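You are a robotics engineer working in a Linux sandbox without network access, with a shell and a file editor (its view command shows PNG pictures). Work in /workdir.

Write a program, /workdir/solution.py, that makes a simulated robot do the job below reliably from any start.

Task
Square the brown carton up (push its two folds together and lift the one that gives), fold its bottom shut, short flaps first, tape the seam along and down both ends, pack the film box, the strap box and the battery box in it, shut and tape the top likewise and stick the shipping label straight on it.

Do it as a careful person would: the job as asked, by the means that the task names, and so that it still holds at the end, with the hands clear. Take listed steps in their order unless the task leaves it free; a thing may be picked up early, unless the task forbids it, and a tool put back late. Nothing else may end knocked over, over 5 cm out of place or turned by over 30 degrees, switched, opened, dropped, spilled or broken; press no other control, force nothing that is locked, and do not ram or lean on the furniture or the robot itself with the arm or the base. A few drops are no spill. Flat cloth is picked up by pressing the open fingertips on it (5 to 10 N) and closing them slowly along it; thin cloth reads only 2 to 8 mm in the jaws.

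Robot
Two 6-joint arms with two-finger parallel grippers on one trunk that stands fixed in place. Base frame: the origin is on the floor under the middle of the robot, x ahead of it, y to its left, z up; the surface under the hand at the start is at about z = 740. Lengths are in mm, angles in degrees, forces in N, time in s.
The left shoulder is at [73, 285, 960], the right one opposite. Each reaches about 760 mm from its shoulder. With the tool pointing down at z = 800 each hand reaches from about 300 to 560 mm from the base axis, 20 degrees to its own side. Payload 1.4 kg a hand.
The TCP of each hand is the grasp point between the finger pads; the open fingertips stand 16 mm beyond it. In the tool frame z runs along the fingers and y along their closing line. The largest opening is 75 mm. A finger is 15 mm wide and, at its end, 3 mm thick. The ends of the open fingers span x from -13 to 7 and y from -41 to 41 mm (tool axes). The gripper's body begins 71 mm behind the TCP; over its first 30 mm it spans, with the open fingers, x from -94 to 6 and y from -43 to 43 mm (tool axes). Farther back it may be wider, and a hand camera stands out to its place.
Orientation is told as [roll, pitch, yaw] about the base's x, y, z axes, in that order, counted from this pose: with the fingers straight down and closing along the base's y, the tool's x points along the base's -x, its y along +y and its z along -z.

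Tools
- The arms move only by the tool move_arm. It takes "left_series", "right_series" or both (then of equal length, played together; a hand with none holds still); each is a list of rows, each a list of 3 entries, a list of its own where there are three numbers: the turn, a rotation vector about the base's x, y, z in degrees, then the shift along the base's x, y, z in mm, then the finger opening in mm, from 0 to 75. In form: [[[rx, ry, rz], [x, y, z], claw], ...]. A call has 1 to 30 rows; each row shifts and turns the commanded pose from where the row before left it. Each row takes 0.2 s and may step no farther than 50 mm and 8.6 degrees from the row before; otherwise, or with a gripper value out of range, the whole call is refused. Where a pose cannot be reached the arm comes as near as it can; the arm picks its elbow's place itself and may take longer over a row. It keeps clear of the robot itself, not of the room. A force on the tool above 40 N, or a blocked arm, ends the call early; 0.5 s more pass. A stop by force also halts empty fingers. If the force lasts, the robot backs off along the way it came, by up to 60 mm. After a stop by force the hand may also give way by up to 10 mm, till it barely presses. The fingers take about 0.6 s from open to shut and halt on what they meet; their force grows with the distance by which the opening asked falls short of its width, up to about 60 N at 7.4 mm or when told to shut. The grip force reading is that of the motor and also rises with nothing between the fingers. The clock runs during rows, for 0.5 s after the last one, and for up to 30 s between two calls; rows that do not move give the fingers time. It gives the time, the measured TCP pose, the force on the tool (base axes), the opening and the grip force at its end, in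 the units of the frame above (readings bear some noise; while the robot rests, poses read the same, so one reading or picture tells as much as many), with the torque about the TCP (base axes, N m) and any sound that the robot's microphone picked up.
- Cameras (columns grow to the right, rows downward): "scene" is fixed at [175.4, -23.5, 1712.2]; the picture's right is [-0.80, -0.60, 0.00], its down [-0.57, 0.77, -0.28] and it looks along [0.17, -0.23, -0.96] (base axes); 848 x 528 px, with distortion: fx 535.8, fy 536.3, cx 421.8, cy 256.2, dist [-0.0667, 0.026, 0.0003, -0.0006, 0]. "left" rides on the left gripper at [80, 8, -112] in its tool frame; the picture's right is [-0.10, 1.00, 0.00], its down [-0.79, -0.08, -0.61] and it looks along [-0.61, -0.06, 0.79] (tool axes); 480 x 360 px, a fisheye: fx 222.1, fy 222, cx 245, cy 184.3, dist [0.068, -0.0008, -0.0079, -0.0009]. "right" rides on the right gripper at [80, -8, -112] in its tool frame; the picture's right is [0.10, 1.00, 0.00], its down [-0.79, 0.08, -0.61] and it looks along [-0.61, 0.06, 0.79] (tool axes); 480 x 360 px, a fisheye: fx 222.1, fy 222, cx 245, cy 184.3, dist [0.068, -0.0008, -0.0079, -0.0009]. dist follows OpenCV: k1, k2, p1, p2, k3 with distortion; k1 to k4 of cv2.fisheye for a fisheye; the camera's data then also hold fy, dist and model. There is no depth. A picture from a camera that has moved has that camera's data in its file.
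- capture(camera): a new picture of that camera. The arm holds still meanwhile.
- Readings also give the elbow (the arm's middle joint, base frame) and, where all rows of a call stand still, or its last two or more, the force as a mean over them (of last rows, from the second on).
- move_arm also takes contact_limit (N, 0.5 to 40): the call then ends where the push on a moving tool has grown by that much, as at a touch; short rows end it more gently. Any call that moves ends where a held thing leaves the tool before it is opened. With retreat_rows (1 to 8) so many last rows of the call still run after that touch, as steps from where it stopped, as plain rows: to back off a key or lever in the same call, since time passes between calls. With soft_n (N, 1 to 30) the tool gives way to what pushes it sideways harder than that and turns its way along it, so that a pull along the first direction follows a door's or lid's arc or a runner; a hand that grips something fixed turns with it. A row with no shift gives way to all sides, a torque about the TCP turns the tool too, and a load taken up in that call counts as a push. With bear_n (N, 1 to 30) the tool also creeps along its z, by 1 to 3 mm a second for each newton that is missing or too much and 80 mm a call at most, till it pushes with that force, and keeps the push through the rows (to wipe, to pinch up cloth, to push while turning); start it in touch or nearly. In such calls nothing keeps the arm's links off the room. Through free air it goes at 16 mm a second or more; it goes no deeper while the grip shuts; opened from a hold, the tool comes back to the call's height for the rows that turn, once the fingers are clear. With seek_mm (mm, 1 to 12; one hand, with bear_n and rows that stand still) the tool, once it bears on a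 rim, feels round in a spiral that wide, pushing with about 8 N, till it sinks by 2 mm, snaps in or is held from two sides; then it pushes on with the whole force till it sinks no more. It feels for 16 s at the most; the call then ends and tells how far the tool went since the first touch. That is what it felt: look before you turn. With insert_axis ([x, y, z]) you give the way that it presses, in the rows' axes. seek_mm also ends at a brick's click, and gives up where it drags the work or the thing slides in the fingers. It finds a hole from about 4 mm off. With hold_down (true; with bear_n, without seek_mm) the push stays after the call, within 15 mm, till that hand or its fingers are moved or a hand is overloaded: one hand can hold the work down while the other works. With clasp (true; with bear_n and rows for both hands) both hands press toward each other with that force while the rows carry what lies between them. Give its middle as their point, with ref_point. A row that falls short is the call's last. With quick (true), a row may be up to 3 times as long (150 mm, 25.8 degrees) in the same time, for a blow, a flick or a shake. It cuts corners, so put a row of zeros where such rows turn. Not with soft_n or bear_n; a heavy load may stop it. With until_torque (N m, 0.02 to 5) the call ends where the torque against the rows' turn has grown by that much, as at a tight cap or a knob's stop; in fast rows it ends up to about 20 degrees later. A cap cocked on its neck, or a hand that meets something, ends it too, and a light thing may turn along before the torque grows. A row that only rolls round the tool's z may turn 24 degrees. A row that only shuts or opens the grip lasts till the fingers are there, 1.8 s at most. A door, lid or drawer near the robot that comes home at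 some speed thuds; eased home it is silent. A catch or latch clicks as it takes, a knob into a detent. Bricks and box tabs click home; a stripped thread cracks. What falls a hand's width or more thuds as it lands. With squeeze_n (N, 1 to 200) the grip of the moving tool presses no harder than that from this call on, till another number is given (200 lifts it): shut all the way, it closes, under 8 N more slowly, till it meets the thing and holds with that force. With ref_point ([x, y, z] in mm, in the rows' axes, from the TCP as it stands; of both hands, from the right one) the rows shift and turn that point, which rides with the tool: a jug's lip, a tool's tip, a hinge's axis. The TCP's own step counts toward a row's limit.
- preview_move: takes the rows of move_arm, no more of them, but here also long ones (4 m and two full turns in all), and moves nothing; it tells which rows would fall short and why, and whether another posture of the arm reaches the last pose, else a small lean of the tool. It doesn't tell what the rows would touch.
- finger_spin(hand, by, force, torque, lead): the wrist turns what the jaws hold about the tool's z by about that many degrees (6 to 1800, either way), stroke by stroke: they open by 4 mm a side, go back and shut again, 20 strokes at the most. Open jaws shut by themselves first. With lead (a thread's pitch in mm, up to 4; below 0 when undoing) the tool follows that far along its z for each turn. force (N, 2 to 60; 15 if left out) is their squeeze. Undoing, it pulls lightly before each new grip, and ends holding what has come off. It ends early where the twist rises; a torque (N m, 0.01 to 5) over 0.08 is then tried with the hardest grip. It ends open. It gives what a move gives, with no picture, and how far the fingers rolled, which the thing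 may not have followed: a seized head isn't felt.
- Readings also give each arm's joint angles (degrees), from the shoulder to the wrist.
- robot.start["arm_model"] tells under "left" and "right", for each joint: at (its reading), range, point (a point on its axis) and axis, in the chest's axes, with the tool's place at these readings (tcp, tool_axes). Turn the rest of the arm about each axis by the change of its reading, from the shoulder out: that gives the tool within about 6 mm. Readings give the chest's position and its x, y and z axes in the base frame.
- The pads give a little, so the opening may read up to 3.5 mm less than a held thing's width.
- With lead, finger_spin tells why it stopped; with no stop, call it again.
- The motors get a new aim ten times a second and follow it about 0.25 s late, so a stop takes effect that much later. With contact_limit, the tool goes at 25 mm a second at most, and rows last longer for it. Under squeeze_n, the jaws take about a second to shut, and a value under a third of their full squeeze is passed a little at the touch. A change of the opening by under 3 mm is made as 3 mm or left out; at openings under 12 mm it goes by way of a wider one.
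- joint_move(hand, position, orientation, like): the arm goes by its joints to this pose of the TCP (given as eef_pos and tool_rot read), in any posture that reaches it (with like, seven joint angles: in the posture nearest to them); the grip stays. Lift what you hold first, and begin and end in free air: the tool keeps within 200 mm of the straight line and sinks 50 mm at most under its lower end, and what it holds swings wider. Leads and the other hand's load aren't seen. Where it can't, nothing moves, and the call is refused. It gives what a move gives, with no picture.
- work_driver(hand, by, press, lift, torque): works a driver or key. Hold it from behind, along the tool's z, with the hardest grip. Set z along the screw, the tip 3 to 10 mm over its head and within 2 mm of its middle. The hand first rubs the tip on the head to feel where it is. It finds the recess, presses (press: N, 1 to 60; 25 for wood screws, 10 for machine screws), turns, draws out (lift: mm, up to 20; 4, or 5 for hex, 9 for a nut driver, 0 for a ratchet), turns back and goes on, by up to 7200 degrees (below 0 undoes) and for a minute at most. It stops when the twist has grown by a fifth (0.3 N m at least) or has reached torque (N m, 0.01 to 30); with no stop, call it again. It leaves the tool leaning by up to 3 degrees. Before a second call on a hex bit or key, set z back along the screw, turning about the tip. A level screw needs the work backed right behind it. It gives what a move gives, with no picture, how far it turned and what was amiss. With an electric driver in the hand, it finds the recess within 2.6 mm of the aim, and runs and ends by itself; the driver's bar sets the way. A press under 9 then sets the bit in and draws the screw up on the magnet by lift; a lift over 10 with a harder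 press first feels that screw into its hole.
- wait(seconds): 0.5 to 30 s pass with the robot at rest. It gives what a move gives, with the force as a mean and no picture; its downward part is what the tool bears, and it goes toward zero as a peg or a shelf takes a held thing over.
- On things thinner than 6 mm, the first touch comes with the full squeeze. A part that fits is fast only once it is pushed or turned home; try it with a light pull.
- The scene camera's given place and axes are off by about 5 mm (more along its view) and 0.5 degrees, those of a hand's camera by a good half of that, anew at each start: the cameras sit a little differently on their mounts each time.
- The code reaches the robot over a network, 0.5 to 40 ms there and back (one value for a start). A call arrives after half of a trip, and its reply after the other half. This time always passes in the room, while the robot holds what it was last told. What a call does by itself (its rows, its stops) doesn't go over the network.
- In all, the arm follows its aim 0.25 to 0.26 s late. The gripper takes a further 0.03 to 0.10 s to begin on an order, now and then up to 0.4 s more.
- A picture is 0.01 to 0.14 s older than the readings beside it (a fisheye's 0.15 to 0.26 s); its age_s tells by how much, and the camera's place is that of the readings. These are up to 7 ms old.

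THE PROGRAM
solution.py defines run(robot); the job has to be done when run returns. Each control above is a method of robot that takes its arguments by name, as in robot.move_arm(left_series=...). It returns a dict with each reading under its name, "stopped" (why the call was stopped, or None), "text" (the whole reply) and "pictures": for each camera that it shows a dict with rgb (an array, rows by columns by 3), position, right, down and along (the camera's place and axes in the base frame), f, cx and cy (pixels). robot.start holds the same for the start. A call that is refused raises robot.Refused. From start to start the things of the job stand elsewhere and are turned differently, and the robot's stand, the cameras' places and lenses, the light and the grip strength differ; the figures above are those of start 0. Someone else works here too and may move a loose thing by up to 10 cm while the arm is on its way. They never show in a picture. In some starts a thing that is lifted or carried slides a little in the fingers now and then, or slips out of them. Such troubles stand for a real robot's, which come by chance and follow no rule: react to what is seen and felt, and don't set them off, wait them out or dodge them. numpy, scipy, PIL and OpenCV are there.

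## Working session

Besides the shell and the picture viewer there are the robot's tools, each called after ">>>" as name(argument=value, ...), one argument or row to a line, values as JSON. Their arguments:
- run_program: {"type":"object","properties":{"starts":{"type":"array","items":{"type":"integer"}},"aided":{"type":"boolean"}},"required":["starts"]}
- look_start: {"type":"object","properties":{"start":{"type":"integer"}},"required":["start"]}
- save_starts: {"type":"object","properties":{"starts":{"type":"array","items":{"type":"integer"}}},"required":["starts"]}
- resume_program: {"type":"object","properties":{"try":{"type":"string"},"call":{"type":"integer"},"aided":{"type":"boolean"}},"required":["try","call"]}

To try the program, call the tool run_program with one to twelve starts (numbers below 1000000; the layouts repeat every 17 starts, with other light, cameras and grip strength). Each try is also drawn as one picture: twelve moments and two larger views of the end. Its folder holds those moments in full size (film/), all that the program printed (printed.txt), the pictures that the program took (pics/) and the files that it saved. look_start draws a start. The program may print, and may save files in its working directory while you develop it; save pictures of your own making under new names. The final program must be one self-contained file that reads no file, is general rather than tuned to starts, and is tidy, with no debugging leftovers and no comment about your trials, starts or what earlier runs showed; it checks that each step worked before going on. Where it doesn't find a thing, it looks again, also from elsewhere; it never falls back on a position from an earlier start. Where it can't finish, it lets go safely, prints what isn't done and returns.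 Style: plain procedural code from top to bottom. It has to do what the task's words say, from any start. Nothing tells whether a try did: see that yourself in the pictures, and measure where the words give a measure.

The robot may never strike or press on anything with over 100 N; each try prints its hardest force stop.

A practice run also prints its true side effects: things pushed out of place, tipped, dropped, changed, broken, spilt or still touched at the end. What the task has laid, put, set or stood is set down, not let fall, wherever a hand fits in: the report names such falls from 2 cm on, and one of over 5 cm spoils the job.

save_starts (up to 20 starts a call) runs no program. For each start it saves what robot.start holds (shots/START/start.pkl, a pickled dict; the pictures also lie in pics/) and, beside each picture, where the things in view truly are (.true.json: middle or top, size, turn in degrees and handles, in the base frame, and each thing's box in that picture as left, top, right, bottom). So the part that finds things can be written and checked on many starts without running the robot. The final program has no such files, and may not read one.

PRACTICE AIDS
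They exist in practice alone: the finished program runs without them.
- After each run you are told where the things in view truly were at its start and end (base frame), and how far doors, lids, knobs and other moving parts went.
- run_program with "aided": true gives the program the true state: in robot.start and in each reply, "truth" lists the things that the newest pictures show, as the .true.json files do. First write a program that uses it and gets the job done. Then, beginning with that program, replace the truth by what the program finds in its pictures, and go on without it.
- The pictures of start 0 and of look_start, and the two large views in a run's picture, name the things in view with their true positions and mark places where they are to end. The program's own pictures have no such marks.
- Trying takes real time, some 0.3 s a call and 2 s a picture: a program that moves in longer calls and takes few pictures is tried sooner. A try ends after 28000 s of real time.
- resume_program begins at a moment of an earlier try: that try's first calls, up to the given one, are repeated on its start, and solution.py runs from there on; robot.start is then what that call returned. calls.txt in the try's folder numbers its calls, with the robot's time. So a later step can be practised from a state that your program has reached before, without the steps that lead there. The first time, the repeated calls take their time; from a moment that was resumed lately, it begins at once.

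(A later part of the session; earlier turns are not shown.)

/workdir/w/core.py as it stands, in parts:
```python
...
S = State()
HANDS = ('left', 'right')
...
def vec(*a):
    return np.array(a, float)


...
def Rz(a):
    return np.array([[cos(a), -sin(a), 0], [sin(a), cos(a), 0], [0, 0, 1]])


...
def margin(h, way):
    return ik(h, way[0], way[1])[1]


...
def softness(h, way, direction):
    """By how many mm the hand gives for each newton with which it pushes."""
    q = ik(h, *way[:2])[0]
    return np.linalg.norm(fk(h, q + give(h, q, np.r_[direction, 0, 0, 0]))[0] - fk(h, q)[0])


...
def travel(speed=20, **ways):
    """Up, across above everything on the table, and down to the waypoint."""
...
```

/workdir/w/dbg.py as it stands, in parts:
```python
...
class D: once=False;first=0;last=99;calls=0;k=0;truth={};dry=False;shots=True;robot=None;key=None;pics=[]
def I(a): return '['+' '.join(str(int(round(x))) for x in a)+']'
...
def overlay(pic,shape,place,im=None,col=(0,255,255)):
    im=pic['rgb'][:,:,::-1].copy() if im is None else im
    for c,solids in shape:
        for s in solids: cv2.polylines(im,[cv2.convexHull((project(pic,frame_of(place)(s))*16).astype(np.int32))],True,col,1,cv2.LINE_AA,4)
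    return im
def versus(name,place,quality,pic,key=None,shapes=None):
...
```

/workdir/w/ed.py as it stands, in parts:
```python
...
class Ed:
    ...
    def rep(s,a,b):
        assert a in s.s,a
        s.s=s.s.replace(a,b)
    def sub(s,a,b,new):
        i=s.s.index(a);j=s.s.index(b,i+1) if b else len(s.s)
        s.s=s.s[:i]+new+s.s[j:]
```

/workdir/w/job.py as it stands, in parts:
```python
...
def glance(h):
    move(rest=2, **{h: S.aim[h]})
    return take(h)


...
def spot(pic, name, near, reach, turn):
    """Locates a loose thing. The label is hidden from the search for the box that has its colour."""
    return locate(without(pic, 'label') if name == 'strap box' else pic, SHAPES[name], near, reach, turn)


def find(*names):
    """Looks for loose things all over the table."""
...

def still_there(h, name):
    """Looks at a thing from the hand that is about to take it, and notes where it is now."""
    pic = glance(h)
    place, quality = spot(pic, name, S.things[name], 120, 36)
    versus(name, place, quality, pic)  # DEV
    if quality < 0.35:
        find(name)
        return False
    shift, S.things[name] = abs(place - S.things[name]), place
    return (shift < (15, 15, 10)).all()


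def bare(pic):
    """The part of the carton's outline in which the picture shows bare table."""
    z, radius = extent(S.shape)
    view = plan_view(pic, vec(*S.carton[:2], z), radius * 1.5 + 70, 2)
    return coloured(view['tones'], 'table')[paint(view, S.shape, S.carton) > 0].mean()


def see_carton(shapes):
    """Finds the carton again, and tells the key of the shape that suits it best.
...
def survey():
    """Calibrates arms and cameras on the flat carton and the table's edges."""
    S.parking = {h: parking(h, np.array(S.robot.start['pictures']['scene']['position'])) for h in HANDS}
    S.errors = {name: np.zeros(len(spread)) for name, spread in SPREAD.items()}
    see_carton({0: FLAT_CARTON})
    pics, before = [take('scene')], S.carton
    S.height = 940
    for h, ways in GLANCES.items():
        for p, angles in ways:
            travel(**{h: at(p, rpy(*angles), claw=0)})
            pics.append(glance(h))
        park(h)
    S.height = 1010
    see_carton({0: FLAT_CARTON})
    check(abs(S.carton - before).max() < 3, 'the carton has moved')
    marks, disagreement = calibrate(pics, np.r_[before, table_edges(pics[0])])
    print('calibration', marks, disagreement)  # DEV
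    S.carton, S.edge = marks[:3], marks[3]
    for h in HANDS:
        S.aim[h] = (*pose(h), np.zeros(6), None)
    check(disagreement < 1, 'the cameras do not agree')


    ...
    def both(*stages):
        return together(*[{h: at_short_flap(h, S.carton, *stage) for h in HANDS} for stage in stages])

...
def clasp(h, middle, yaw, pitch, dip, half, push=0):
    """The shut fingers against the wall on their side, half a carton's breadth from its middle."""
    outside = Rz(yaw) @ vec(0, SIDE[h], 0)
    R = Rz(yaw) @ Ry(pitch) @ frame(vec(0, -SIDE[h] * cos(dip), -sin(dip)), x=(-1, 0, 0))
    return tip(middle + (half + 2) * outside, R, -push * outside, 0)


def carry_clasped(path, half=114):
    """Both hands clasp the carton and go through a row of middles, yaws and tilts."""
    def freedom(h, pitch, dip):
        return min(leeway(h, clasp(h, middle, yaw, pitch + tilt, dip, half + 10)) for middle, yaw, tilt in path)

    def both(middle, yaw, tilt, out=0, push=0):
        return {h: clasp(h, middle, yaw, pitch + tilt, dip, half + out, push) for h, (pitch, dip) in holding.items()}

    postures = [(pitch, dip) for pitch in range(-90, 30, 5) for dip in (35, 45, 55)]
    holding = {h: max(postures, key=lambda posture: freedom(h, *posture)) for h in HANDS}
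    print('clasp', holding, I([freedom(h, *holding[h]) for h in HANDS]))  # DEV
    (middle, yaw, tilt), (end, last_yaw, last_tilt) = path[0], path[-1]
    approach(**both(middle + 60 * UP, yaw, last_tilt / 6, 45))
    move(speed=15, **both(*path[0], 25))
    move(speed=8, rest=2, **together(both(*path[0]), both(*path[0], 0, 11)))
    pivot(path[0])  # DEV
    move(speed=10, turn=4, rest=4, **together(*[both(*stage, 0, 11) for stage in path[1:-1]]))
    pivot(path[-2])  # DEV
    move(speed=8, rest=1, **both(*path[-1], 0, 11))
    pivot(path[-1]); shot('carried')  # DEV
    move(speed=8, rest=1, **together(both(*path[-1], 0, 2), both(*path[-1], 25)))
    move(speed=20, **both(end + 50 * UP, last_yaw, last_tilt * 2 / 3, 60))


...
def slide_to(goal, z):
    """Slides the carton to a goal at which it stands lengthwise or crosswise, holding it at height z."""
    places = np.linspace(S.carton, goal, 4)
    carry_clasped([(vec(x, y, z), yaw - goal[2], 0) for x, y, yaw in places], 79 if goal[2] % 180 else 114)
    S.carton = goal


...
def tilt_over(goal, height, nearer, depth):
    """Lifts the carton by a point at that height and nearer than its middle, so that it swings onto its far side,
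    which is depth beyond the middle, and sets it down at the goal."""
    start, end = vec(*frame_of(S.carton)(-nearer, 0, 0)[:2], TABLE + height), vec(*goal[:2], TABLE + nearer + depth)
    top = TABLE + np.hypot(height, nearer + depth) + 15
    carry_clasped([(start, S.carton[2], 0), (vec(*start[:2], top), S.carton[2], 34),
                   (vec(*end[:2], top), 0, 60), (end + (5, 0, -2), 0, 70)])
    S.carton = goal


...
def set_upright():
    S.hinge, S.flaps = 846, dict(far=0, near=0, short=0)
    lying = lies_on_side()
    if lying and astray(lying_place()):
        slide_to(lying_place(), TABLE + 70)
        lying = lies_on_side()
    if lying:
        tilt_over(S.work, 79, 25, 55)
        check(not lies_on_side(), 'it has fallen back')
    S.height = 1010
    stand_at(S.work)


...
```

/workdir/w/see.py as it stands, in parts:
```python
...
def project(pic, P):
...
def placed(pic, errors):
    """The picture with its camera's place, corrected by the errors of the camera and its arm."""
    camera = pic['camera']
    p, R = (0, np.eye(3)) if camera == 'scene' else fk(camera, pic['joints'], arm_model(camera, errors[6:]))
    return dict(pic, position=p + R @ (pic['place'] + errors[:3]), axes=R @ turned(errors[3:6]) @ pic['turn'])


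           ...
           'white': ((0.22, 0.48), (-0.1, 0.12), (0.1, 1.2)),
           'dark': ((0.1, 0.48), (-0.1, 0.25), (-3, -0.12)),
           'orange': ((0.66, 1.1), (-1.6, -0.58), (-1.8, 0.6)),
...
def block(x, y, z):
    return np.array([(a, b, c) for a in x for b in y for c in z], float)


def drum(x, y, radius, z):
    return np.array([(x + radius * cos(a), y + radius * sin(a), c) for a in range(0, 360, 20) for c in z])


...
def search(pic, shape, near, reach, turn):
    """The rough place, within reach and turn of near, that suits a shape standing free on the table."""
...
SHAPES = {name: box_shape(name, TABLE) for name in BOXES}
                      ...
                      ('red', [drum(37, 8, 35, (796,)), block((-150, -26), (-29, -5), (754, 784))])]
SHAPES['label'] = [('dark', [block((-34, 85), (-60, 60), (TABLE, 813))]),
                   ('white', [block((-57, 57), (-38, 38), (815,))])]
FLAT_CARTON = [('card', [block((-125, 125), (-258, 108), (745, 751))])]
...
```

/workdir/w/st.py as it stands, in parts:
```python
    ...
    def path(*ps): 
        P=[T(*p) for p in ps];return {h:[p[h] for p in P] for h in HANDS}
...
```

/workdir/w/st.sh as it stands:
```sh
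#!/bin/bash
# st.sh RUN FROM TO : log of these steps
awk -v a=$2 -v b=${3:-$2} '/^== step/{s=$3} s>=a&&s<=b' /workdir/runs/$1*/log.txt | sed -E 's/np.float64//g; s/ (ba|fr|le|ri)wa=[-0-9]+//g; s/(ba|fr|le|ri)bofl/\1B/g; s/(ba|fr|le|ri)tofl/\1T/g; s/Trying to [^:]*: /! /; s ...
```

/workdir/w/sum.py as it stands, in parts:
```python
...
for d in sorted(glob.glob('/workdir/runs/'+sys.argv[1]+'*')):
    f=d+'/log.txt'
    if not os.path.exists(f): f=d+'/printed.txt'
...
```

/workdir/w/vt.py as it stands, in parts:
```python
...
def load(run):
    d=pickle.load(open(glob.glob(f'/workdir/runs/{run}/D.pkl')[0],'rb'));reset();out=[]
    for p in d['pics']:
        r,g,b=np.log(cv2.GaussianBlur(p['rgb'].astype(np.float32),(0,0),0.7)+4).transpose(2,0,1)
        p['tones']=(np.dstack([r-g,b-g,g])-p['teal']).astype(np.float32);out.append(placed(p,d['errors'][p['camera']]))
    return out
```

>>> resume_program(
  try="097_start68",
  call=258,
  aided=true,
)

```text
start 68: the program ran to its end; ended at 564 s after 9 calls; force stops 0; side effects: order right is still touched; picture: runs/101_start68/film.png
truly, at the start (base frame, mm): brown carton middle [317.0, -256.0, 742.0], turned -66.0 degrees; film box middle [485.0, -88.0, 759.0], turned 177.0 degrees; brown carton inside top [276.0, -274.0, 818.0], turned -66.0 degrees; strap box middle [314.0, -70.0, 760.0], turned 33.0 degrees; battery box middle [304.0, 76.0, 755.0], turned 45.0 degrees; shipping label middle [493.0, 83.0, 815.0], turned -116.0 degrees; brown carton back bottom flap middle [298.0, -429.0, 751.0], turned to 0.0 degrees (shut 90.0, open 0.0); brown carton back wall middle [379.0, -392.0, 751.0], turned to 178.0 degrees (shut 90.0, open 0.0); brown carton front bottom flap middle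 [236.0, -293.0, 742.0], turned to 0.0 degrees (shut 90.0, open 0.0); brown carton back top flap middle [460.0, -355.0, 751.0], turned to 0.0 degrees (shut 90.0, open 0.0); brown carton left bottom flap middle [225.0, -259.0, 748.0], turned to 0.0 degrees (shut 90.0, open 0.0); brown carton left wall middle [302.0, -224.0, 748.0], turned to 2.0 degrees (shut 90.0, open 0.0); brown carton front top flap middle [398.0, -219.0, 742.0], turned to 0.0 degrees (shut 90.0, open 0.0); brown carton left top flap middle [380.0, -189.0, 748.0], turned to 0.0 degrees (shut 90.0, open 0.0); red tape gun middle [364.0, -666.0, 769.0], turned 10.0 degrees; label feeder middle [516.0, 72.0, 777.0], turned -116.0 degrees
truly, at the end (base frame, mm): brown carton middle [484.0, -255.0, 866.0], turned 93.0 degrees; film box middle [486.0, -87.0, 759.0], turned 178.0 degrees; brown carton inside top [407.0, -259.0, 911.0], turned 93.0 degrees; strap box middle [314.0, -70.0, 760.0], turned 33.0 degrees; battery box middle [304.0, 76.0, 755.0], turned 45.0 degrees; shipping label middle [493.0, 83.0, 815.0], turned -116.0 degrees; brown carton right wall middle [400.0, -145.0, 866.0], turned to 87.4 degrees (shut 90.0, open 0.0); brown carton right bottom flap middle [401.0, -183.0, 912.0], turned to 92.0 degrees (shut 90.0, open 0.0); brown carton right top flap middle [401.0, -145.0, 782.0], turned to -0.0 degrees (shut 90.0, open 0.0); brown carton back bottom flap middle [369.0, -255.0, 917.0], turned to 89.8 degrees (shut 90.0, open 0.0); brown carton front bottom flap middle [446.0, -257.0, 917.0], turned to 90.2 degrees (shut 90.0, open 0.0); brown carton back wall middle [330.0, -258.0, 866.0], turned to 92.6 degrees (shut 90.0, open 0.0); brown carton back top flap middle [331.0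, -258.0, 778.0], turned to 1.0 degrees (shut 90.0, open 0.0); brown carton front top flap middle [484.0, -255.0, 778.0], turned to 0.1 degrees (shut 90.0, open 0.0); brown carton left bottom flap middle [413.0, -330.0, 913.0], turned to 90.8 degrees (shut 90.0, open 0.0); brown carton left wall middle [414.0, -368.0, 866.0], turned to 87.4 degrees (shut 90.0, open 0.0)
truly, parts that move: brown carton back bottom flap turns from 90 (shut) to 0 (open) degrees: 0 at the start, -19.6 to 90.1 on the way, 89.8 at the end; brown carton back wall turns from 90 (shut) to 0 (open) degrees: 178 at the start, 45 to 178 on the way, 92.6 at the end; brown carton front bottom flap turns from 90 (shut) to 0 (open) degrees: 0 at the start, 0 to 90.3 on the way, 90.2 at the end; brown carton back top flap turns from 90 (shut) to 0 (open) degrees: 0 at the start, 0 to 5.3 on the way, 1 at the end; brown carton left bottom flap turns from 90 (shut) to 0 (open) degrees: 0 at the start, 0 to 157.1 on the way, 90.8 at the end; brown carton left wall turns from 90 (shut) to 0 (open) degrees: 2 at the start, 2 to 135 on the way, 87.4 at the end; brown carton front top flap turns from 90 (shut) to 0 (open) degrees: 0 at the start, 0 to 5.3 on the way, 0.1 at the end; brown carton left top flap turns from 90 (shut) to 0 (open) degrees: 0 at the start, 0 to 1.1 on the way, 1 at the end
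time: 560.7
left_eef_pos: [398.1, -126.6, 913.7]
left_tool_rot: [-3.7, -61.0, -84.5]
left_wrist_force: [1.8, 0.7, 2.0]
left_torque: [0.08, 0.08, -0.09]
left_width: 0.0
left_grasp_force: 45.6
left_joint angles: [41.9, 33.1, 0.0, 94.4, 1.4, 50.4, -25.2]
left_elbow: [181.9, 190.0, 1181.0]
right_eef_pos: [403.4, -528.2, 1072.9]
right_tool_rot: [47.0, -71.5, -43.5]
right_wrist_force: [0.3, -0.2, 2.1]
right_torque: [-0.05, 0.08, -0.17]
right_width: 22.3
right_grasp_force: 1.4
right_joint angles: [-52.8, -4.3, 0.0, 118.2, -1.3, 34.2, -5.2]
right_elbow: [60.0, -300.1, 1223.0]
left joints allow a turn about the tool's z of: [90.0, -140.0]
right joints allow a turn about the tool's z of: [120.0, -110.0]
chest position: [0.1, 0.0, 960.0]
chest axes: [[1.0, 0.0, 0.0], [0.0, 1.0, 0.0001], [0.0, -0.0001, 1.0]]
stops so far: 1
None [('brown carton', [484.0, -282.0, 866.0], 92.0, 90), ('red tape gun', [408.0, -518.0, 981.0], 92.0, 90)]
None [('brown carton', [484.0, -282.0, 866.0], 92.0, 90), ('red tape gun', [408.0, -516.0, 970.0], 92.0, 90)]
0.0 41.3 [407.2, -529.0, 1083.4] [-0.6, -1.1, 0.0] ['heard: thud']
None [('brown carton', [484.0, -255.0, 866.0], 93.0, 90)]
None [('brown carton', [484.0, -255.0, 866.0], 93.0, 90)]
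0.0 41.5 [407.2, -528.9, 1083.4] [-0.6, -2.1, 0.8] []
None [('brown carton', [484.0, -255.0, 866.0], 93.0, 90)]
None [('brown carton', [484.0, -255.0, 866.0], 93.0, 90)]
0.0 41.5 [407.3, -528.8, 1083.4] [-0.3, -2.1, -0.2] []
```

```bash
cd /workdir/w; cat > t37.py <<'X'
import pickle,numpy as np,cv2
from dbg import *
ims=[]
for run,after in (('099_start74',262),('099_start73',660),('097_start68',262)):
    Dd=pickle.load(open('/workdir/runs/%s/D.pkl'%run,'rb'));S.errors=Dd['errors']
    k=0
    for p in Dd['pics']:
        t=p['truth'].get('red tape gun')
        if t and (p['call']>after and k<2 or run=='099_start74' and p['call'] in (250,251,252) and p['camera']=='right') and t['centre'][2]<800:
            k+=p['call']>after
            pic=placed(p,S.errors[p['camera']]);c=vec(*t['centre']);print(run,p['call'],p['camera'],t)
            g=np.arange(-190,191,1.0);P=c+np.dstack([*np.meshgrid(-g,-g,indexing='ij'),np.zeros((len(g),)*2)+15])
            ims.append(cv2.remap(p['rgb'][:,:,::-1],project(pic,P).astype(np.float32),None,cv2.INTER_CUBIC))
ims+= [np.zeros_like(ims[0])]*(8-len(ims))
cv2.imwrite('a.png',np.vstack([np.hstack(ims[:4]),np.hstack(ims[4:8])]))
X
python3 t37.py
```

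```text
099_start74 250 right {'name': 'red tape gun', 'centre': [423.0, -620.0, 769.0], 'size': [307.0, 125.0, 58.0], 'yaw': 11.0, 'tilt': 0, 'foot_top_z': [740.0, 798.0], 'handles': [[335.0, -655.0, 769.0]]}
099_start74 272 right {'name': 'red tape gun', 'centre': [389.0, -507.0, 767.0], 'size': [307.0, 125.0, 58.0], 'yaw': 78.0, 'tilt': 176, 'foot_top_z': [727.0, 808.0], 'handles': [[353.0, -595.0, 761.0]]}
099_start74 280 right {'name': 'red tape gun', 'centre': [389.0, -507.0, 767.0], 'size': [307.0, 125.0, 58.0], 'yaw': 78.0, 'tilt': 176, 'foot_top_z': [727.0, 808.0], 'handles': [[353.0, -595.0, 761.0]]}
099_start73 667 scene {'name': 'red tape gun', 'centre': [317.0, -580.0, 767.0], 'size': [307.0, 125.0, 58.0], 'yaw': 128.0, 'tilt': 176, 'foot_top_z': [727.0, 808.0], 'handles': [[362.0, -664.0, 761.0]]}
099_start73 670 right {'name': 'red tape gun', 'centre': [317.0, -580.0, 767.0], 'size': [307.0, 125.0, 58.0], 'yaw': 128.0, 'tilt': 176, 'foot_top_z': [727.0, 808.0], 'handles': [[362.0, -664.0, 761.0]]}
097_start68 268 scene {'name': 'red tape gun', 'centre': [273.0, -688.0, 767.0], 'size': [307.0, 125.0, 58.0], 'yaw': 122.0, 'tilt': 176, 'foot_top_z': [727.0, 808.0], 'handles': [[309.0, -776.0, 761.0]]}
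097_start68 271 right {'name': 'red tape gun', 'centre': [273.0, -688.0, 767.0], 'size': [307.0, 125.0, 58.0], 'yaw': 122.0, 'tilt': 176, 'foot_top_z': [727.0, 808.0], 'handles': [[309.0, -776.0, 761.0]]}
```

View /workdir/w/a.png

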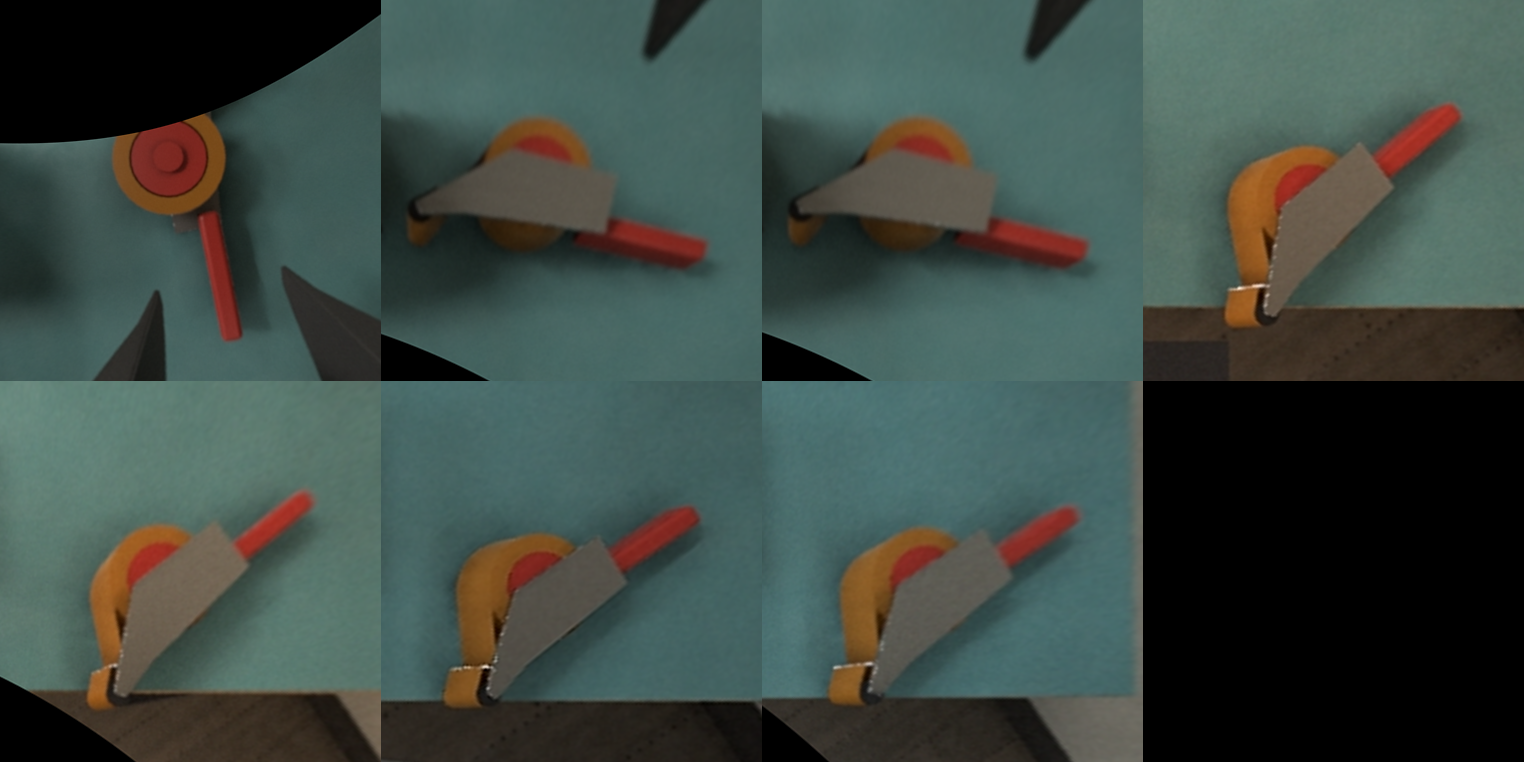

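```bash
cd /workdir/w; echo 61; N=14 W=110 ./st.sh 099_start61 24; echo 66; N=14 W=110 ./st.sh 099_start66 25; N=12 W=110 ./st.sh 099_start66 7;  echo 65; N=16 W=150 ./st.sh 099_start65 15
```

```text
61
== step 24 call 840 t 1754.2
  see tape gun scene [534 -594 24] q0.79  
  see tape gun right [542 -594 23] q0.26  true [545 -598 769] 23.0
  see tape gun scene [534 -594 24] q0.79  
! the tape gun has moved.
  see tape gun scene [534 -594 24] q0.78  
  see tape gun right [543 -595 22] q0.28  true [545 -598 769] 23.0
  see tape gun scene [534 -594 24] q0.79  
! the tape gun has moved.
  see tape gun scene [534 -594 24] q0.79  
  see tape gun right [544 -594 23] q0.27  true [545 -598 769] 23.0
  see tape gun scene [534 -594 24] q0.79  
! the tape gun has moved.
  see tape gun scene [534 -595 24] q0.79  
66
== step 25 call 704 t 1479.3
  see label scene [651 194 10] q0.82  true [651 192 815] -80.0
label (-90, 15) 12
  see label left [604 168 8] q-0.10  true [651 192 815] -80.0
  see label scene [651 194 10] q0.82  true [651 192 815] -80.0
! the label has moved.
  see label scene [651 194 10] q0.82  true [651 192 815] -80.0
label (-90, 15) 12
  see label left [471 62 4] q0.00  true [651 192 815] -80.0
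  see label scene [651 194 10] q0.82  true [651 192 815] -80.0
! the label has moved.
  see label scene [651 194 10] q0.82  true [651 192 815] -80.0
label (-90, 15) 12
  see label left [463 78 10] q0.00  true [651 192 815] -80.0
== step 7 call 172 t 365.8
  see tape gun scene [564 -510 11] q0.76  
  see tape gun right [567 -510 10] q0.66  true [564 -516 769] 10.0
  see tape gun scene [484 -479 12] q0.78  
! the tape gun lies askew.
  see tape gun scene [484 -479 12] q0.78  
  see tape gun right [485 -481 11] q0.68  true [483 -485 769] 11.0
  see tape gun scene [469 -464 11] q0.79  
  scene [440 -151 -3] q0.89 standing  [363 -147 866] -92.0 90
  see tape gun right [470 -464 10] q0.67  true [468 -470 769] 9.0
UNREACH right [ 414. -491.  819.] [-40.  31. 109.  37.  76. 119.]
UNREACH right [ 414. -491.  769.] [-40.  38. 111.  27.  76. 119.]
65
== step 15 call 406 t 822.8
  scene [396 -174 1] q0.71 standing  [308 -177 792] 91.0 90
  see battery box scene [276 261 -7] q0.79  true [266 263 755] 172.0
 relay battery box 21 right 0 (-15, 0, 20) [270. 150. 150.]
  see battery box right [275 265 -7] q0.74  true [266 263 755] 172.0
STOP ["right hand out of reach, approached as far as the arm can: row 1 (row 1: the arm would meet the robot's body; short by 17.0 mm and 1.0 degrees)
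! an arm was stopped on its way.
  scene [396 -174 1] q0.71 standing  [308 -177 792] 91.0 90
  see battery box scene [276 261 -7] q0.80  true [266 263 755] 172.0
 relay battery box 21 right 0 (-15, 0, 20) [270. 150. 150.]
  see battery box right [276 265 -9] q0.75  true [266 263 755] 172.0
STOP ["right hand out of reach, approached as far as the arm can: row 2 (row 2: the arm would meet the robot's body; short by 4.0 mm and 0.0 degrees)"
! an arm was stopped on its way.
  scene [396 -174 1] q0.71 standing  [308 -177 792] 91.0 90
  see battery box scene [276 261 -7] q0.79  true [266 263 755] 172.0
 relay battery box 21 right 0 (-15, 0, 20) [270. 150. 150.]
```

```bash
cd /workdir/w; echo 59; N=40 W=130 ./st.sh 099_start59 16 19; echo 64; N=30 W=130 ./st.sh 099_start64 16 18
```

```text
59
== step 16 call 425 t 889.7
  scene [436 -179 1] q0.61 standing  [361 -181 792] 91.0 90
  right [440 -177 3] q0.71 standing  baB=90 baT=-1 leB=90 leT=-1 riB=90 [361 -181 792] 91.0 90
== step 17 call 432 t 909.6
  scene [436 -179 1] q0.62 standing  [361 -181 792] 91.0 90
  right [440 -178 2] q0.72 standing  baB=90 baT=-1 leB=90 leT=-1 riB=90 [361 -181 792] 91.0 90
 l tip[434 -85 814] err[6 -15 15][-4 -1 0] F[1 -1 5] w74.9
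 r tip[435 -285 798] err[-2 2 0][1 1 0] F[0 1 5] w74.9
    arc  baB=90 baT=-1 leB=90 leT=132 riB=90 riT=104 [361 -181 792] 91.0 90
 l tip[433 -79 814] err[6 -2 10][0 -2 1] F[-4 6 2] w20.6
 r tip[431 -272 800] err[-4 8 -3][1 1 0] F[5 1 1] w40.2
    short  baB=90 baT=-1 leB=90 leT=134 riB=90 riT=144 [360 -184 792] 91.0 90
== step 18 call 448 t 945.1
  scene [435 -181 1] q0.72 standing  [360 -184 792] 91.0 90
 l tip[482 -91 904] err[4 5 13][-1 3 1] F[7 -1 5] w4.5
    down  baB=90 baT=22 leB=90 leT=80 riB=90 riT=84 [365 -182 792] 93.0 90
! it jams.
  scene [437 -181 7] q0.74 standing  [357 -190 792] 96.0 90
 l tip[466 -87 901] err[8 6 24][-4 3 1] F[3 5 14] w9.8
    down  baB=90 baT=25 frB=90 leB=90 leT=82 riB=90 riT=84 [367 -196 792] 101.0 89
! it jams.
  scene [435 -193 17] q0.74 standing  [360 -215 792] 106.0 90
 l tip[448 -99 899] err[7 4 22][-4 3 1] F[3 4 13] w8.8
    down  baB=90 baT=28 leB=90 leT=82 riB=90 riT=85 [367 -219 792] 109.0 88
! it jams.
  scene [441 -188 23] q0.71 standing  [374 -218 792] 113.0 90
UNREACH left [420. -88. 854.] [ 49.  53. 130. -96.  80. -77.]
 l tip[425 -103 852] err[-3 -1 -2][0 1 -1] F[-3 4 8] w2.4
    down  baB=90 baT=79 leB=90 leT=89 riB=90 riT=89 [373 -218 793] 111.0 90
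== step 19 call 520 t 1086.4
  scene [441 -188 23] q0.75 standing  [373 -218 792] 112.0 90
 l tip[393 -116 853] err[4 3 -1][1 -1 1] F[-1 1 7] w2.4
    down  baT=45 frT=78 leB=90 leT=89 riB=90 riT=89 [375 -221 792] 114.0 90
64
== step 16 call 400 t 842.3
  scene [407 -250 0] q0.65 standing  [339 -266 792] 90.0 90
  right [405 -249 2] q0.73 standing  frB=90 leB=90 riB=90 riT=1 [339 -266 792] 90.0 90
clasp {'left': (-60, 55), 'right': (-25, 55)} [76 96]
  P [405 -249 801] 0 theta 180 mid [416 -260 792] grip [-11 -19] [-22 -6] Fy [17 -17]
STOP row 10 (left hand): the arm was blocked (hand on something outside)
! an arm was stopped on its way.
  scene [427 -197 -3] q0.66 standing  [358 -208 792] 87.0 90
  right [432 -197 -2] q0.72 standing  baB=90 frB=90 leB=90 riT=1 [358 -208 792] 87.0 90
== step 17 call 429 t 904.6
  scene [427 -196 -2] q0.66 standing  [358 -208 792] 87.0 90
  right [430 -196 -2] q0.71 standing  frB=90 leB=90 riB=90 riT=1 [358 -208 792] 87.0 90
 l tip[433 -99 808] err[5 -12 10][-3 -1 0] F[1 0 6] w74.9
 r tip[417 -301 798] err[-1 3 0][1 1 0] F[0 2 5] w74.9
    arc  baB=90 frB=90 leB=90 leT=129 riB=90 riT=117 [358 -208 792] 87.0 90
 l tip[431 -104 812] err[6 -10 8][-2 -2 1] F[-7 8 2] w33.1
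 r tip[414 -291 802] err[-2 7 -2][1 1 0] F[5 0 1] w39.5
    short  baB=90 frB=90 leB=90 leT=134 riB=90 riT=132 [358 -208 792] 87.0 90
== step 18 call 445 t 939.9
  scene [427 -197 -2] q0.73 standing  [358 -208 792] 87.0 90
 l tip[480 -112 910] err[5 3 19][-1 6 2] F[5 -1 8] w5.3
    down  baB=90 baT=16 frB=90 leB=90 leT=80 riB=90 riT=79 [361 -208 793] 91.0 86
! it jams.
  scene [425 -200 3] q0.69 standing  [350 -217 792] 94.0 90
  right [433 -195 4] q0.80 standing  baB=90 baT=4 frB=90 leB=90 leT=80 riT=78 [350 -217 792] 94.0 90
 l tip[465 -108 909] err[7 1 33][-5 7 0] F[1 6 19] w12.5
    down  baB=90 baT=18 frB=90 leB=90 leT=81 riT=79 [360 -219 792] 97.0 83
! it jams.
  scene [423 -207 14] q0.70 standing  [352 -239 792] 104.0 90
 l tip[443 -116 905] err[11 2 29][-6 3 1] F[2 5 14] w12.2
```

```bash
cd /workdir/w; cat > t38.py <<'X'
import pickle,glob,numpy as np,sys,re
from core import *
for d in sorted(glob.glob('/workdir/runs/09[479]*')):
    L=open(d+'/log.txt').read();m=re.search(r'== step 17 call (\d+)',L)
    if not m: continue
    c=int(m.group(1));D=pickle.load(open(d+'/D.pkl','rb'));T={}
    for p in D['pics']:
        if c-12<p['call']<c+4: T.update(p['truth'])
    a=T['brown carton'];yaw=(a['yaw']%180)-90;mid=vec(*a['centre'])+Rz(a['yaw'])@vec(0,-77,0);o=''
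    w=T.get('brown carton back wall')
    if w: mid=(vec(*a['centre'])+w['centre'])/2
    for n in ('film box','strap box','battery box'):
        if n in T: q=(vec(*T[n]['centre'])-mid)@Rz(yaw);o+=f" {n[0]}[{q[0]:.0f} {q[1]:.0f} {T[n]['centre'][2]:.0f} {(T[n]['yaw']-yaw+45)%90-45:.0f} t{T[n].get('tilt')}]"
    s=L[m.end():].split('== step')[0];sh=[l for l in s.split('\n') if 'short' in l and 'leT' in l.replace('letofl','leT')]
    print(d[-11:],o,re.findall(r'(?:le|ri)tofl=(\d+)',sh[0]) if sh else '',re.findall(r' w([\d.]+)',s)[2:4])
X
python3 t38.py
```

```text
094_start54  f[29 -10 766 0 t0] s[-40 -1 767 0 t0] b[-12 -6 802 -3 t3] ['134', '149'] ['19.2', '40.3']
094_start55  f[32 -5 767 1 t0] s[-39 -1 767 3 t0] b[-10 9 802 3 t2] ['134', '150'] ['19.6', '39.9']
097_start58  f[32 -14 767 0 t0] s[-39 -9 767 0 t0] b[-16 1 802 1 t0] ['132', '152'] ['18.7', '41.5']
099_start59  f[31 -14 767 -1 t0] s[-39 0 767 -1 t0] b[-10 -6 802 0 t2] ['134', '144'] ['20.6', '40.2']
099_start60  f[31 -6 767 1 t0] s[-40 -4 767 2 t0] b[-20 8 802 0 t0] ['134', '150'] ['18.8', '43.0']
099_start61  f[32 -7 767 -1 t0] s[-38 -6 767 0 t0] b[-13 2 802 4 t0] ['134', '154'] ['19.1', '39.2']
099_start62  f[38 -11 767 -1 t0] s[-28 -12 767 -2 t0] b[-3 -2 802 -1 t0] ['132', '152'] ['19.6', '42.2']
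099_start63  f[32 -11 767 -1 t0] s[-37 -6 767 0 t0] b[-10 -3 802 1 t3] ['134', '148'] ['19.7', '35.1']
099_start64  f[33 -7 767 0 t0] s[-37 6 767 -3 t0] b[-28 6 802 2 t0] ['134', '132'] ['33.1', '39.5']
099_start66  f[31 -10 767 -1 t0] s[-38 -8 767 0 t0] b[-9 -6 802 0 t2] ['132', '154'] ['20.4', '39.2']
099_start67  f[29 -9 767 0 t0] s[-40 -11 767 0 t0] b[1 0 802 1 t2] ['132', '154'] ['18.6', '41.2']
099_start73  f[32 0 767 0 t0] s[-37 -1 767 0 t0] b[-19 4 802 0 t0] ['134', '154'] ['18.6', '36.3']
099_start87  f[30 -10 766 0 t0] s[-39 -7 767 0 t0] b[-18 4 802 2 t0] ['134', '149'] ['20.7', '38.6']
```

```bash
cd /workdir/w; X=carton; for a in "59 13" "66 13" "61 14" "67 15"; do set -- $a; echo "-- $a"; ./st.sh 099_start$1 $2 | grep -B4 -A6 "not in the fingers" | grep -v standing | cut -c1-110; done; cat vp.py | head -20
```

```text
-- 59 13
  see strap box scene [398 58 24] q0.90  true [400 58 760] -156.0
 relay strap box 25 left 180 (15, 0, 0) [388.  30. 180.]
  see strap box left [396 58 24] q0.92  true [400 58 760] -156.0
 l tip[397 62 764] err[-3 3 3][0 0 0] F[0 0 2] w74.9
! the strap box is not in the fingers.
  see film box scene [540 48 -7] q0.81  true [542 49 759] -7.0
  see strap box scene [353 12 23] q0.67  true [355 12 760] -157.0
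 direct strap box 30 180 (0, 0, 0)
  see strap box right [353 14 24] q0.75  true [355 12 760] -157.0
 r tip[353 13 758] err[0 -1 -3][0 0 0] F[0 -1 2] w74.9
-- 66 13
  see strap box scene [439 136 -30] q0.84  true [438 132 760] -30.0
 direct strap box 9 0 (0, 0, 12)
  see strap box right [441 136 -30] q0.87  true [438 132 760] -30.0
 r tip[441 141 762] err[-2 3 1][0 0 1] F[1 2 2] w75.0
! the strap box is not in the fingers.
  see film box scene [684 63 26] q0.83  true [684 59 759] 25.0
  see strap box scene [489 86 -31] q0.86  true [487 82 760] -30.0
 direct strap box 13 0 (0, 0, 12)
  see strap box right [489 87 -31] q0.96  true [487 82 760] -30.0
 r tip[486 97 762] err[-4 7 1][0 0 1] F[0 2 2] w75.0
-- 61 14
  see film box scene [599 -39 22] q0.85  true [609 -36 759] 20.0
 relay film box 18 left 180 (30, 0, 20) [460. -30. 150.]
  see film box left [608 -42 20] q0.80  true [609 -36 759] 20.0
 l tip[631 -56 795] err[14 -13 33][-3 -4 -1] F[2 -2 10] w74.9
! the film box is not in the fingers.
STOP ['left hand out of reach, approached as far as the arm can: row 1 (row 1: the arm is stretched; short by 
  see film box scene [618 -60 21] q0.85  true [628 -57 759] 19.0
 relay film box -8 right 180 (30, 0, 20) [520. -30. 150.]
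clasp {'left': (-30, 55), 'right': (-25, 55)} [112 67]
  P [442 -226 801] 0 theta 180 mid [454 -224 795] grip [-8 -19] [-22 -2] Fy [17 -16]
-- 67 15
  see battery box scene [367 152 0] q0.77  true [371 150 755] -180.0
 direct battery box 26 180 (0, 22, -12)
  see battery box right [366 159 0] q0.77  true [371 150 755] -180.0
 r tip[348 161 753] err[4 -1 2][0 0 -1] F[2 0 2] w75.0
! the battery box is not in the fingers.
  see battery box scene [326 226 1] q0.79  true [330 223 755] 180.0
 relay battery box 25 left 180 (15, 0, 0) [307. 180. 120.]
  see battery box left [324 227 -1] q0.75  true [330 223 755] 180.0
 l tip[326 228 748] err[-2 1 -3][0 1 0] F[0 0 4] w75.0
import sys,glob,re,pickle,os
from see import *
from vs import tones
from dbg import I
from multiprocessing import Pool
def cases(d):
    Dk=pickle.load(open(d+'/D.pkl','rb'));steps=[(int(m[1]),int(m[2])) for m in re.finditer(r'== step (\d+) call (\d+)',open(d+'/log.txt').read())]
    for n,c in steps:
        if n not in (11,12,13): continue
        p=next((p for p in Dk['pics'] if p['call']>c and p['camera']=='scene'),None)
        if p: yield d.split('/')[-1][-2:],n,placed(dict(p,tones=tones(p)),Dk['errors']['scene'])
def one(c):
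    d,n,p=c;o=[]
    for sh in (lying_carton(90,55),standing_carton(917,90,90,90),standing_carton(846)):
        pl,q=locate(p,sh,vec(420,-220,0),100,12);o.append((pl,q))
    P=frame_of(o[0][0],898)(block(range(-110,41,2),range(-98,99,2),(0,))).reshape(76,99,3)
    t=sample(p['tones'],project(p,P));g=np.linalg.norm(t[3:,3:]-t[:-3,:-3],axis=2);g2=np.linalg.norm(t[3:,:-3]-t[:-3,3:],axis=2);g=np.maximum(g,g2)
    return f"{d} {n} "+' '.join('%.2f'%q for pl,q in o)+' edges %.3f %.3f spread %.2f'%((g>.2).mean(),(g>.3).mean(),np.linalg.norm(np.subtract(*np.percentile(t,(92,8),axis=(0,1)))))
if __name__=='__main__':
    C=[c for g in sys.argv[1:] for d in sorted(glob.glob('/workdir/runs/'+g+'*')) if os.path.exists(d+'/D.pkl') for c in cases(d)]
```

```bash
cd /workdir/w; cat > t39.py <<'X'
import pickle,numpy as np,cv2
from dbg import *
ims=[]
for run,after,cam,name in (('099_start66',704,'left','label'),('099_start61',840,'right','tape gun')):
    Dd=pickle.load(open('/workdir/runs/%s/D.pkl'%run,'rb'));S.errors=Dd['errors']
    p=next(p for p in Dd['pics'] if p['call']>after and p['camera']==cam)
    t=p['truth'][{'label':'shipping label','tape gun':'red tape gun'}[name]]
    ims.append(overlay(placed(p,S.errors[cam]),SHAPES[name],vec(*t['centre'][:2],t['yaw']+90*(name=='label'))))
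cv2.imwrite('a.png',np.hstack(ims))
X
python3 t39.py
```

```text
(no output)
```

View /workdir/w/a.png

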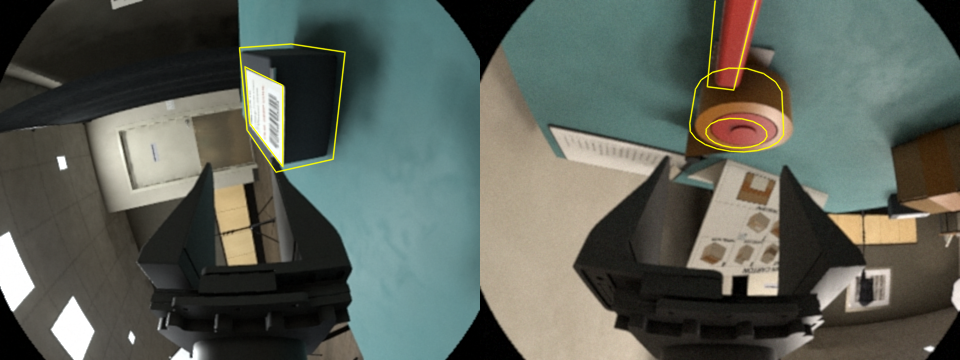

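```bash
cd /workdir/w; for a in "61 12" "61 16" "87 16"; do set -- $a; echo "-- $a"; ./st.sh 099_start$1 $2 | grep -E "clasp|  P|STOP" | cut -c1-110; done; cat > t40.py <<'X'
from job import *
S.arm=dict(DRAWING)
for y in (-180,-250,-320):
  for pitch,dip in ((-60,55),(-30,55),(0,55),(-60,45),(-60,35),(-30,35)):
    w=clasp('left',vec(410,y,801),0,pitch,dip,114,11);print(y,pitch,dip,round(softness('left',w,vec(0,-1,0)),1),round(margin('left',w)),end=' | ')
  print()
X
python3 t40.py
```

```text
-- 61 12
clasp {'left': (-65, 55), 'right': (-75, 55)} [55 49]
STOP row 9 (left hand): the arm was blocked
clasp {'left': (-65, 55), 'right': (-75, 55)} [52 48]
STOP row 9 (left hand): the arm was blocked
clasp {'left': (-65, 55), 'right': (-70, 55)} [46 35]
  P [426 -204 819] 0 theta 90 mid [467 -208 820] grip [13 -40] [-9 -49] Fy [14 -15]
  P [440 -230 867] 60 theta 159 mid [463 -227 838] grip [-3 -37] [-15 -39] Fy [16 -6]
  P [445 -230 818] 70 theta 180 mid [459 -227 792] grip [-2 -33] [-16 -38] Fy [17 -7]
-- 61 16
clasp {'left': (-30, 55), 'right': (-25, 55)} [125 64]
  P [454 -317 801] 0 theta 180 mid [456 -316 793] grip [-7 -21] [-3 -2] Fy [21 -18]
STOP row 14 (left hand): the arm was blocked
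clasp {'left': (-25, 55), 'right': (-20, 55)} [131 102]
  P [442 -222 801] 0 theta 180 mid [450 -220 794] grip [-7 -17] [-19 -4] Fy [16 -15]
  P [441 -194 801] 0 theta 180 mid [454 -198 792] grip [-7 -15] [-19 -6] Fy [4 -14]
  P [440 -180 801] 0 theta 180 mid [453 -182 792] grip [-6 -15] [-19 -6] Fy [5 -11]
-- 87 16
clasp {'left': (-30, 55), 'right': (-25, 55)} [85 91]
STOP row 9 (left hand): the arm was blocked (hand on something outside)
clasp {'left': (-45, 45), 'right': (-20, 55)} [85 97]
  P [410 -220 801] 0 theta 180 mid [414 -224 792] grip [-4 -19] [-13 -6] Fy [16 -16]
STOP row 8 (left hand): the arm was blocked
-180 -60 55 6.4 35 | -180 -30 55 6.1 64 | -180 0 55 4.9 59 | -180 -60 45 5.5 27 | -180 -60 35 4.5 22 | -180 -30 35 4.2 56 | 
-250 -60 55 6.9 44 | -250 -30 55 6.7 75 | -250 0 55 5.3 38 | -250 -60 45 6.1 36 | -250 -60 35 5.2 29 | -250 -30 35 4.9 60 | 
-320 -60 55 7.2 55 | -320 -30 55 7.1 60 | -320 0 55 5.5 2 | -320 -60 45 6.6 45 | -320 -60 35 5.8 38 | -320 -30 35 5.4 64 | 
```

```bash
cd /workdir/w; cp job.py job_v5.py; cp see.py see_v5.py; cat > /tmp/e1.py <<'X'
from ed import Ed
with Ed('see.py') as e:
    e.rep("""           'dark': ((0.1""","""           'grey': ((0.22, 0.5), (-0.18, 0.12), (-0.9, 0.7)),
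           'dark': ((0.1""")
    e.rep("""SHAPES['label'] =""","""GUN_ON_ITS_BACK = [('orange', [drum(37, -8, 54, (741, 789))]), ('red', [drum(37, -8, 35, (789,))]),
                   ('grey', [np.array([(-47, -23, 787), (58, -23, 794), (138, 52, 799), (-47, 34, 787)])]),
                   ('red', [block((-150, -50), (5, 29), (746, 776))])]
SHAPES['label'] =""")
with Ed('job.py') as e:
    e.sub("def still_there(h, name):","def bare(pic):",'''def still_there(h, name):
    """Looks at a thing from the hand that is about to take it, or else from afar, and notes where it is now."""
    before, way, pic = S.things[name], S.aim[h], glance(h)
    place, quality = spot(pic, name, before, 120, 36)
    versus(name, place, quality, pic)  # DEV
    if quality > 0.35:
        S.things[name] = place
    else:
        find(name)
        travel(**{h: way})
    return (abs(S.things[name] - before) < (15, 15, 10)).all()


''')
    e.rep("""    see_carton({0: FLAT_CARTON})
    pics, before""","""    for _ in range(2):
        see_carton({0: FLAT_CARTON})
    pics, before""")
    e.rep("def carry_clasped(path, half=114):","def carry_clasped(path, half, push):")
    e.rep("""    print('clasp', holding, I([freedom(h, *holding[h]) for h in HANDS]))  # DEV
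""","""    push = min(push, *[66 / softness(h, way, vec(0, 1, 0)) for h, way in both(*path[0]).items()])
    print('clasp', holding, I([freedom(h, *holding[h]) for h in HANDS]), round(push, 1))  # DEV
""")
    e.rep("both(*path[0], 0, 11)","both(*path[0], 0, push)")
    e.rep("both(*stage, 0, 11)","both(*stage, 0, push)")
    e.rep("both(*path[-1], 0, 11)","both(*path[-1], 0, push)")
    e.rep("79 if goal[2] % 180 else 114)","79 if goal[2] % 180 else 114, 8.5)")
    e.rep("(end + (5, 0, -2), 0, 70)])","(end + (5, 0, -2), 0, 70)], 114, 11)")
    e.rep("tilt_over(S.work, 79, 25, 55)","tilt_over(S.work, 79, 21, 55)")
X
cat ed.py; PYTHONPATH=$PYTHONPATH:/workdir/w python3 /tmp/e1.py && grep -n "def sub" -A6 ed.py | head; sed -n '/def still_there/,/def bare/p' job.py
```

```text
"""tiny editing helper: with Ed('job.py') as e: e.rep(a,b); e.sub(start,end,new)"""
class Ed:
    def __init__(s,f): s.f=f;s.s=open(f).read()
    def __enter__(s): return s
    def __exit__(s,t,*a):
        if t is None: open(s.f,'w').write(s.s)
    def rep(s,a,b):
        assert a in s.s,a
        s.s=s.s.replace(a,b)
    def sub(s,a,b,new):
        i=s.s.index(a);j=s.s.index(b,i+1) if b else len(s.s)
        s.s=s.s[:i]+new+s.s[j:]
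10:    def sub(s,a,b,new):
11-        i=s.s.index(a);j=s.s.index(b,i+1) if b else len(s.s)
12-        s.s=s.s[:i]+new+s.s[j:]
def still_there(h, name):
    """Looks at a thing from the hand that is about to take it, or else from afar, and notes where it is now."""
    before, way, pic = S.things[name], S.aim[h], glance(h)
    place, quality = spot(pic, name, before, 120, 36)
    versus(name, place, quality, pic)  # DEV
    if quality > 0.35:
        S.things[name] = place
    else:
        find(name)
        travel(**{h: way})
    return (abs(S.things[name] - before) < (15, 15, 10)).all()


def bare(pic):
```

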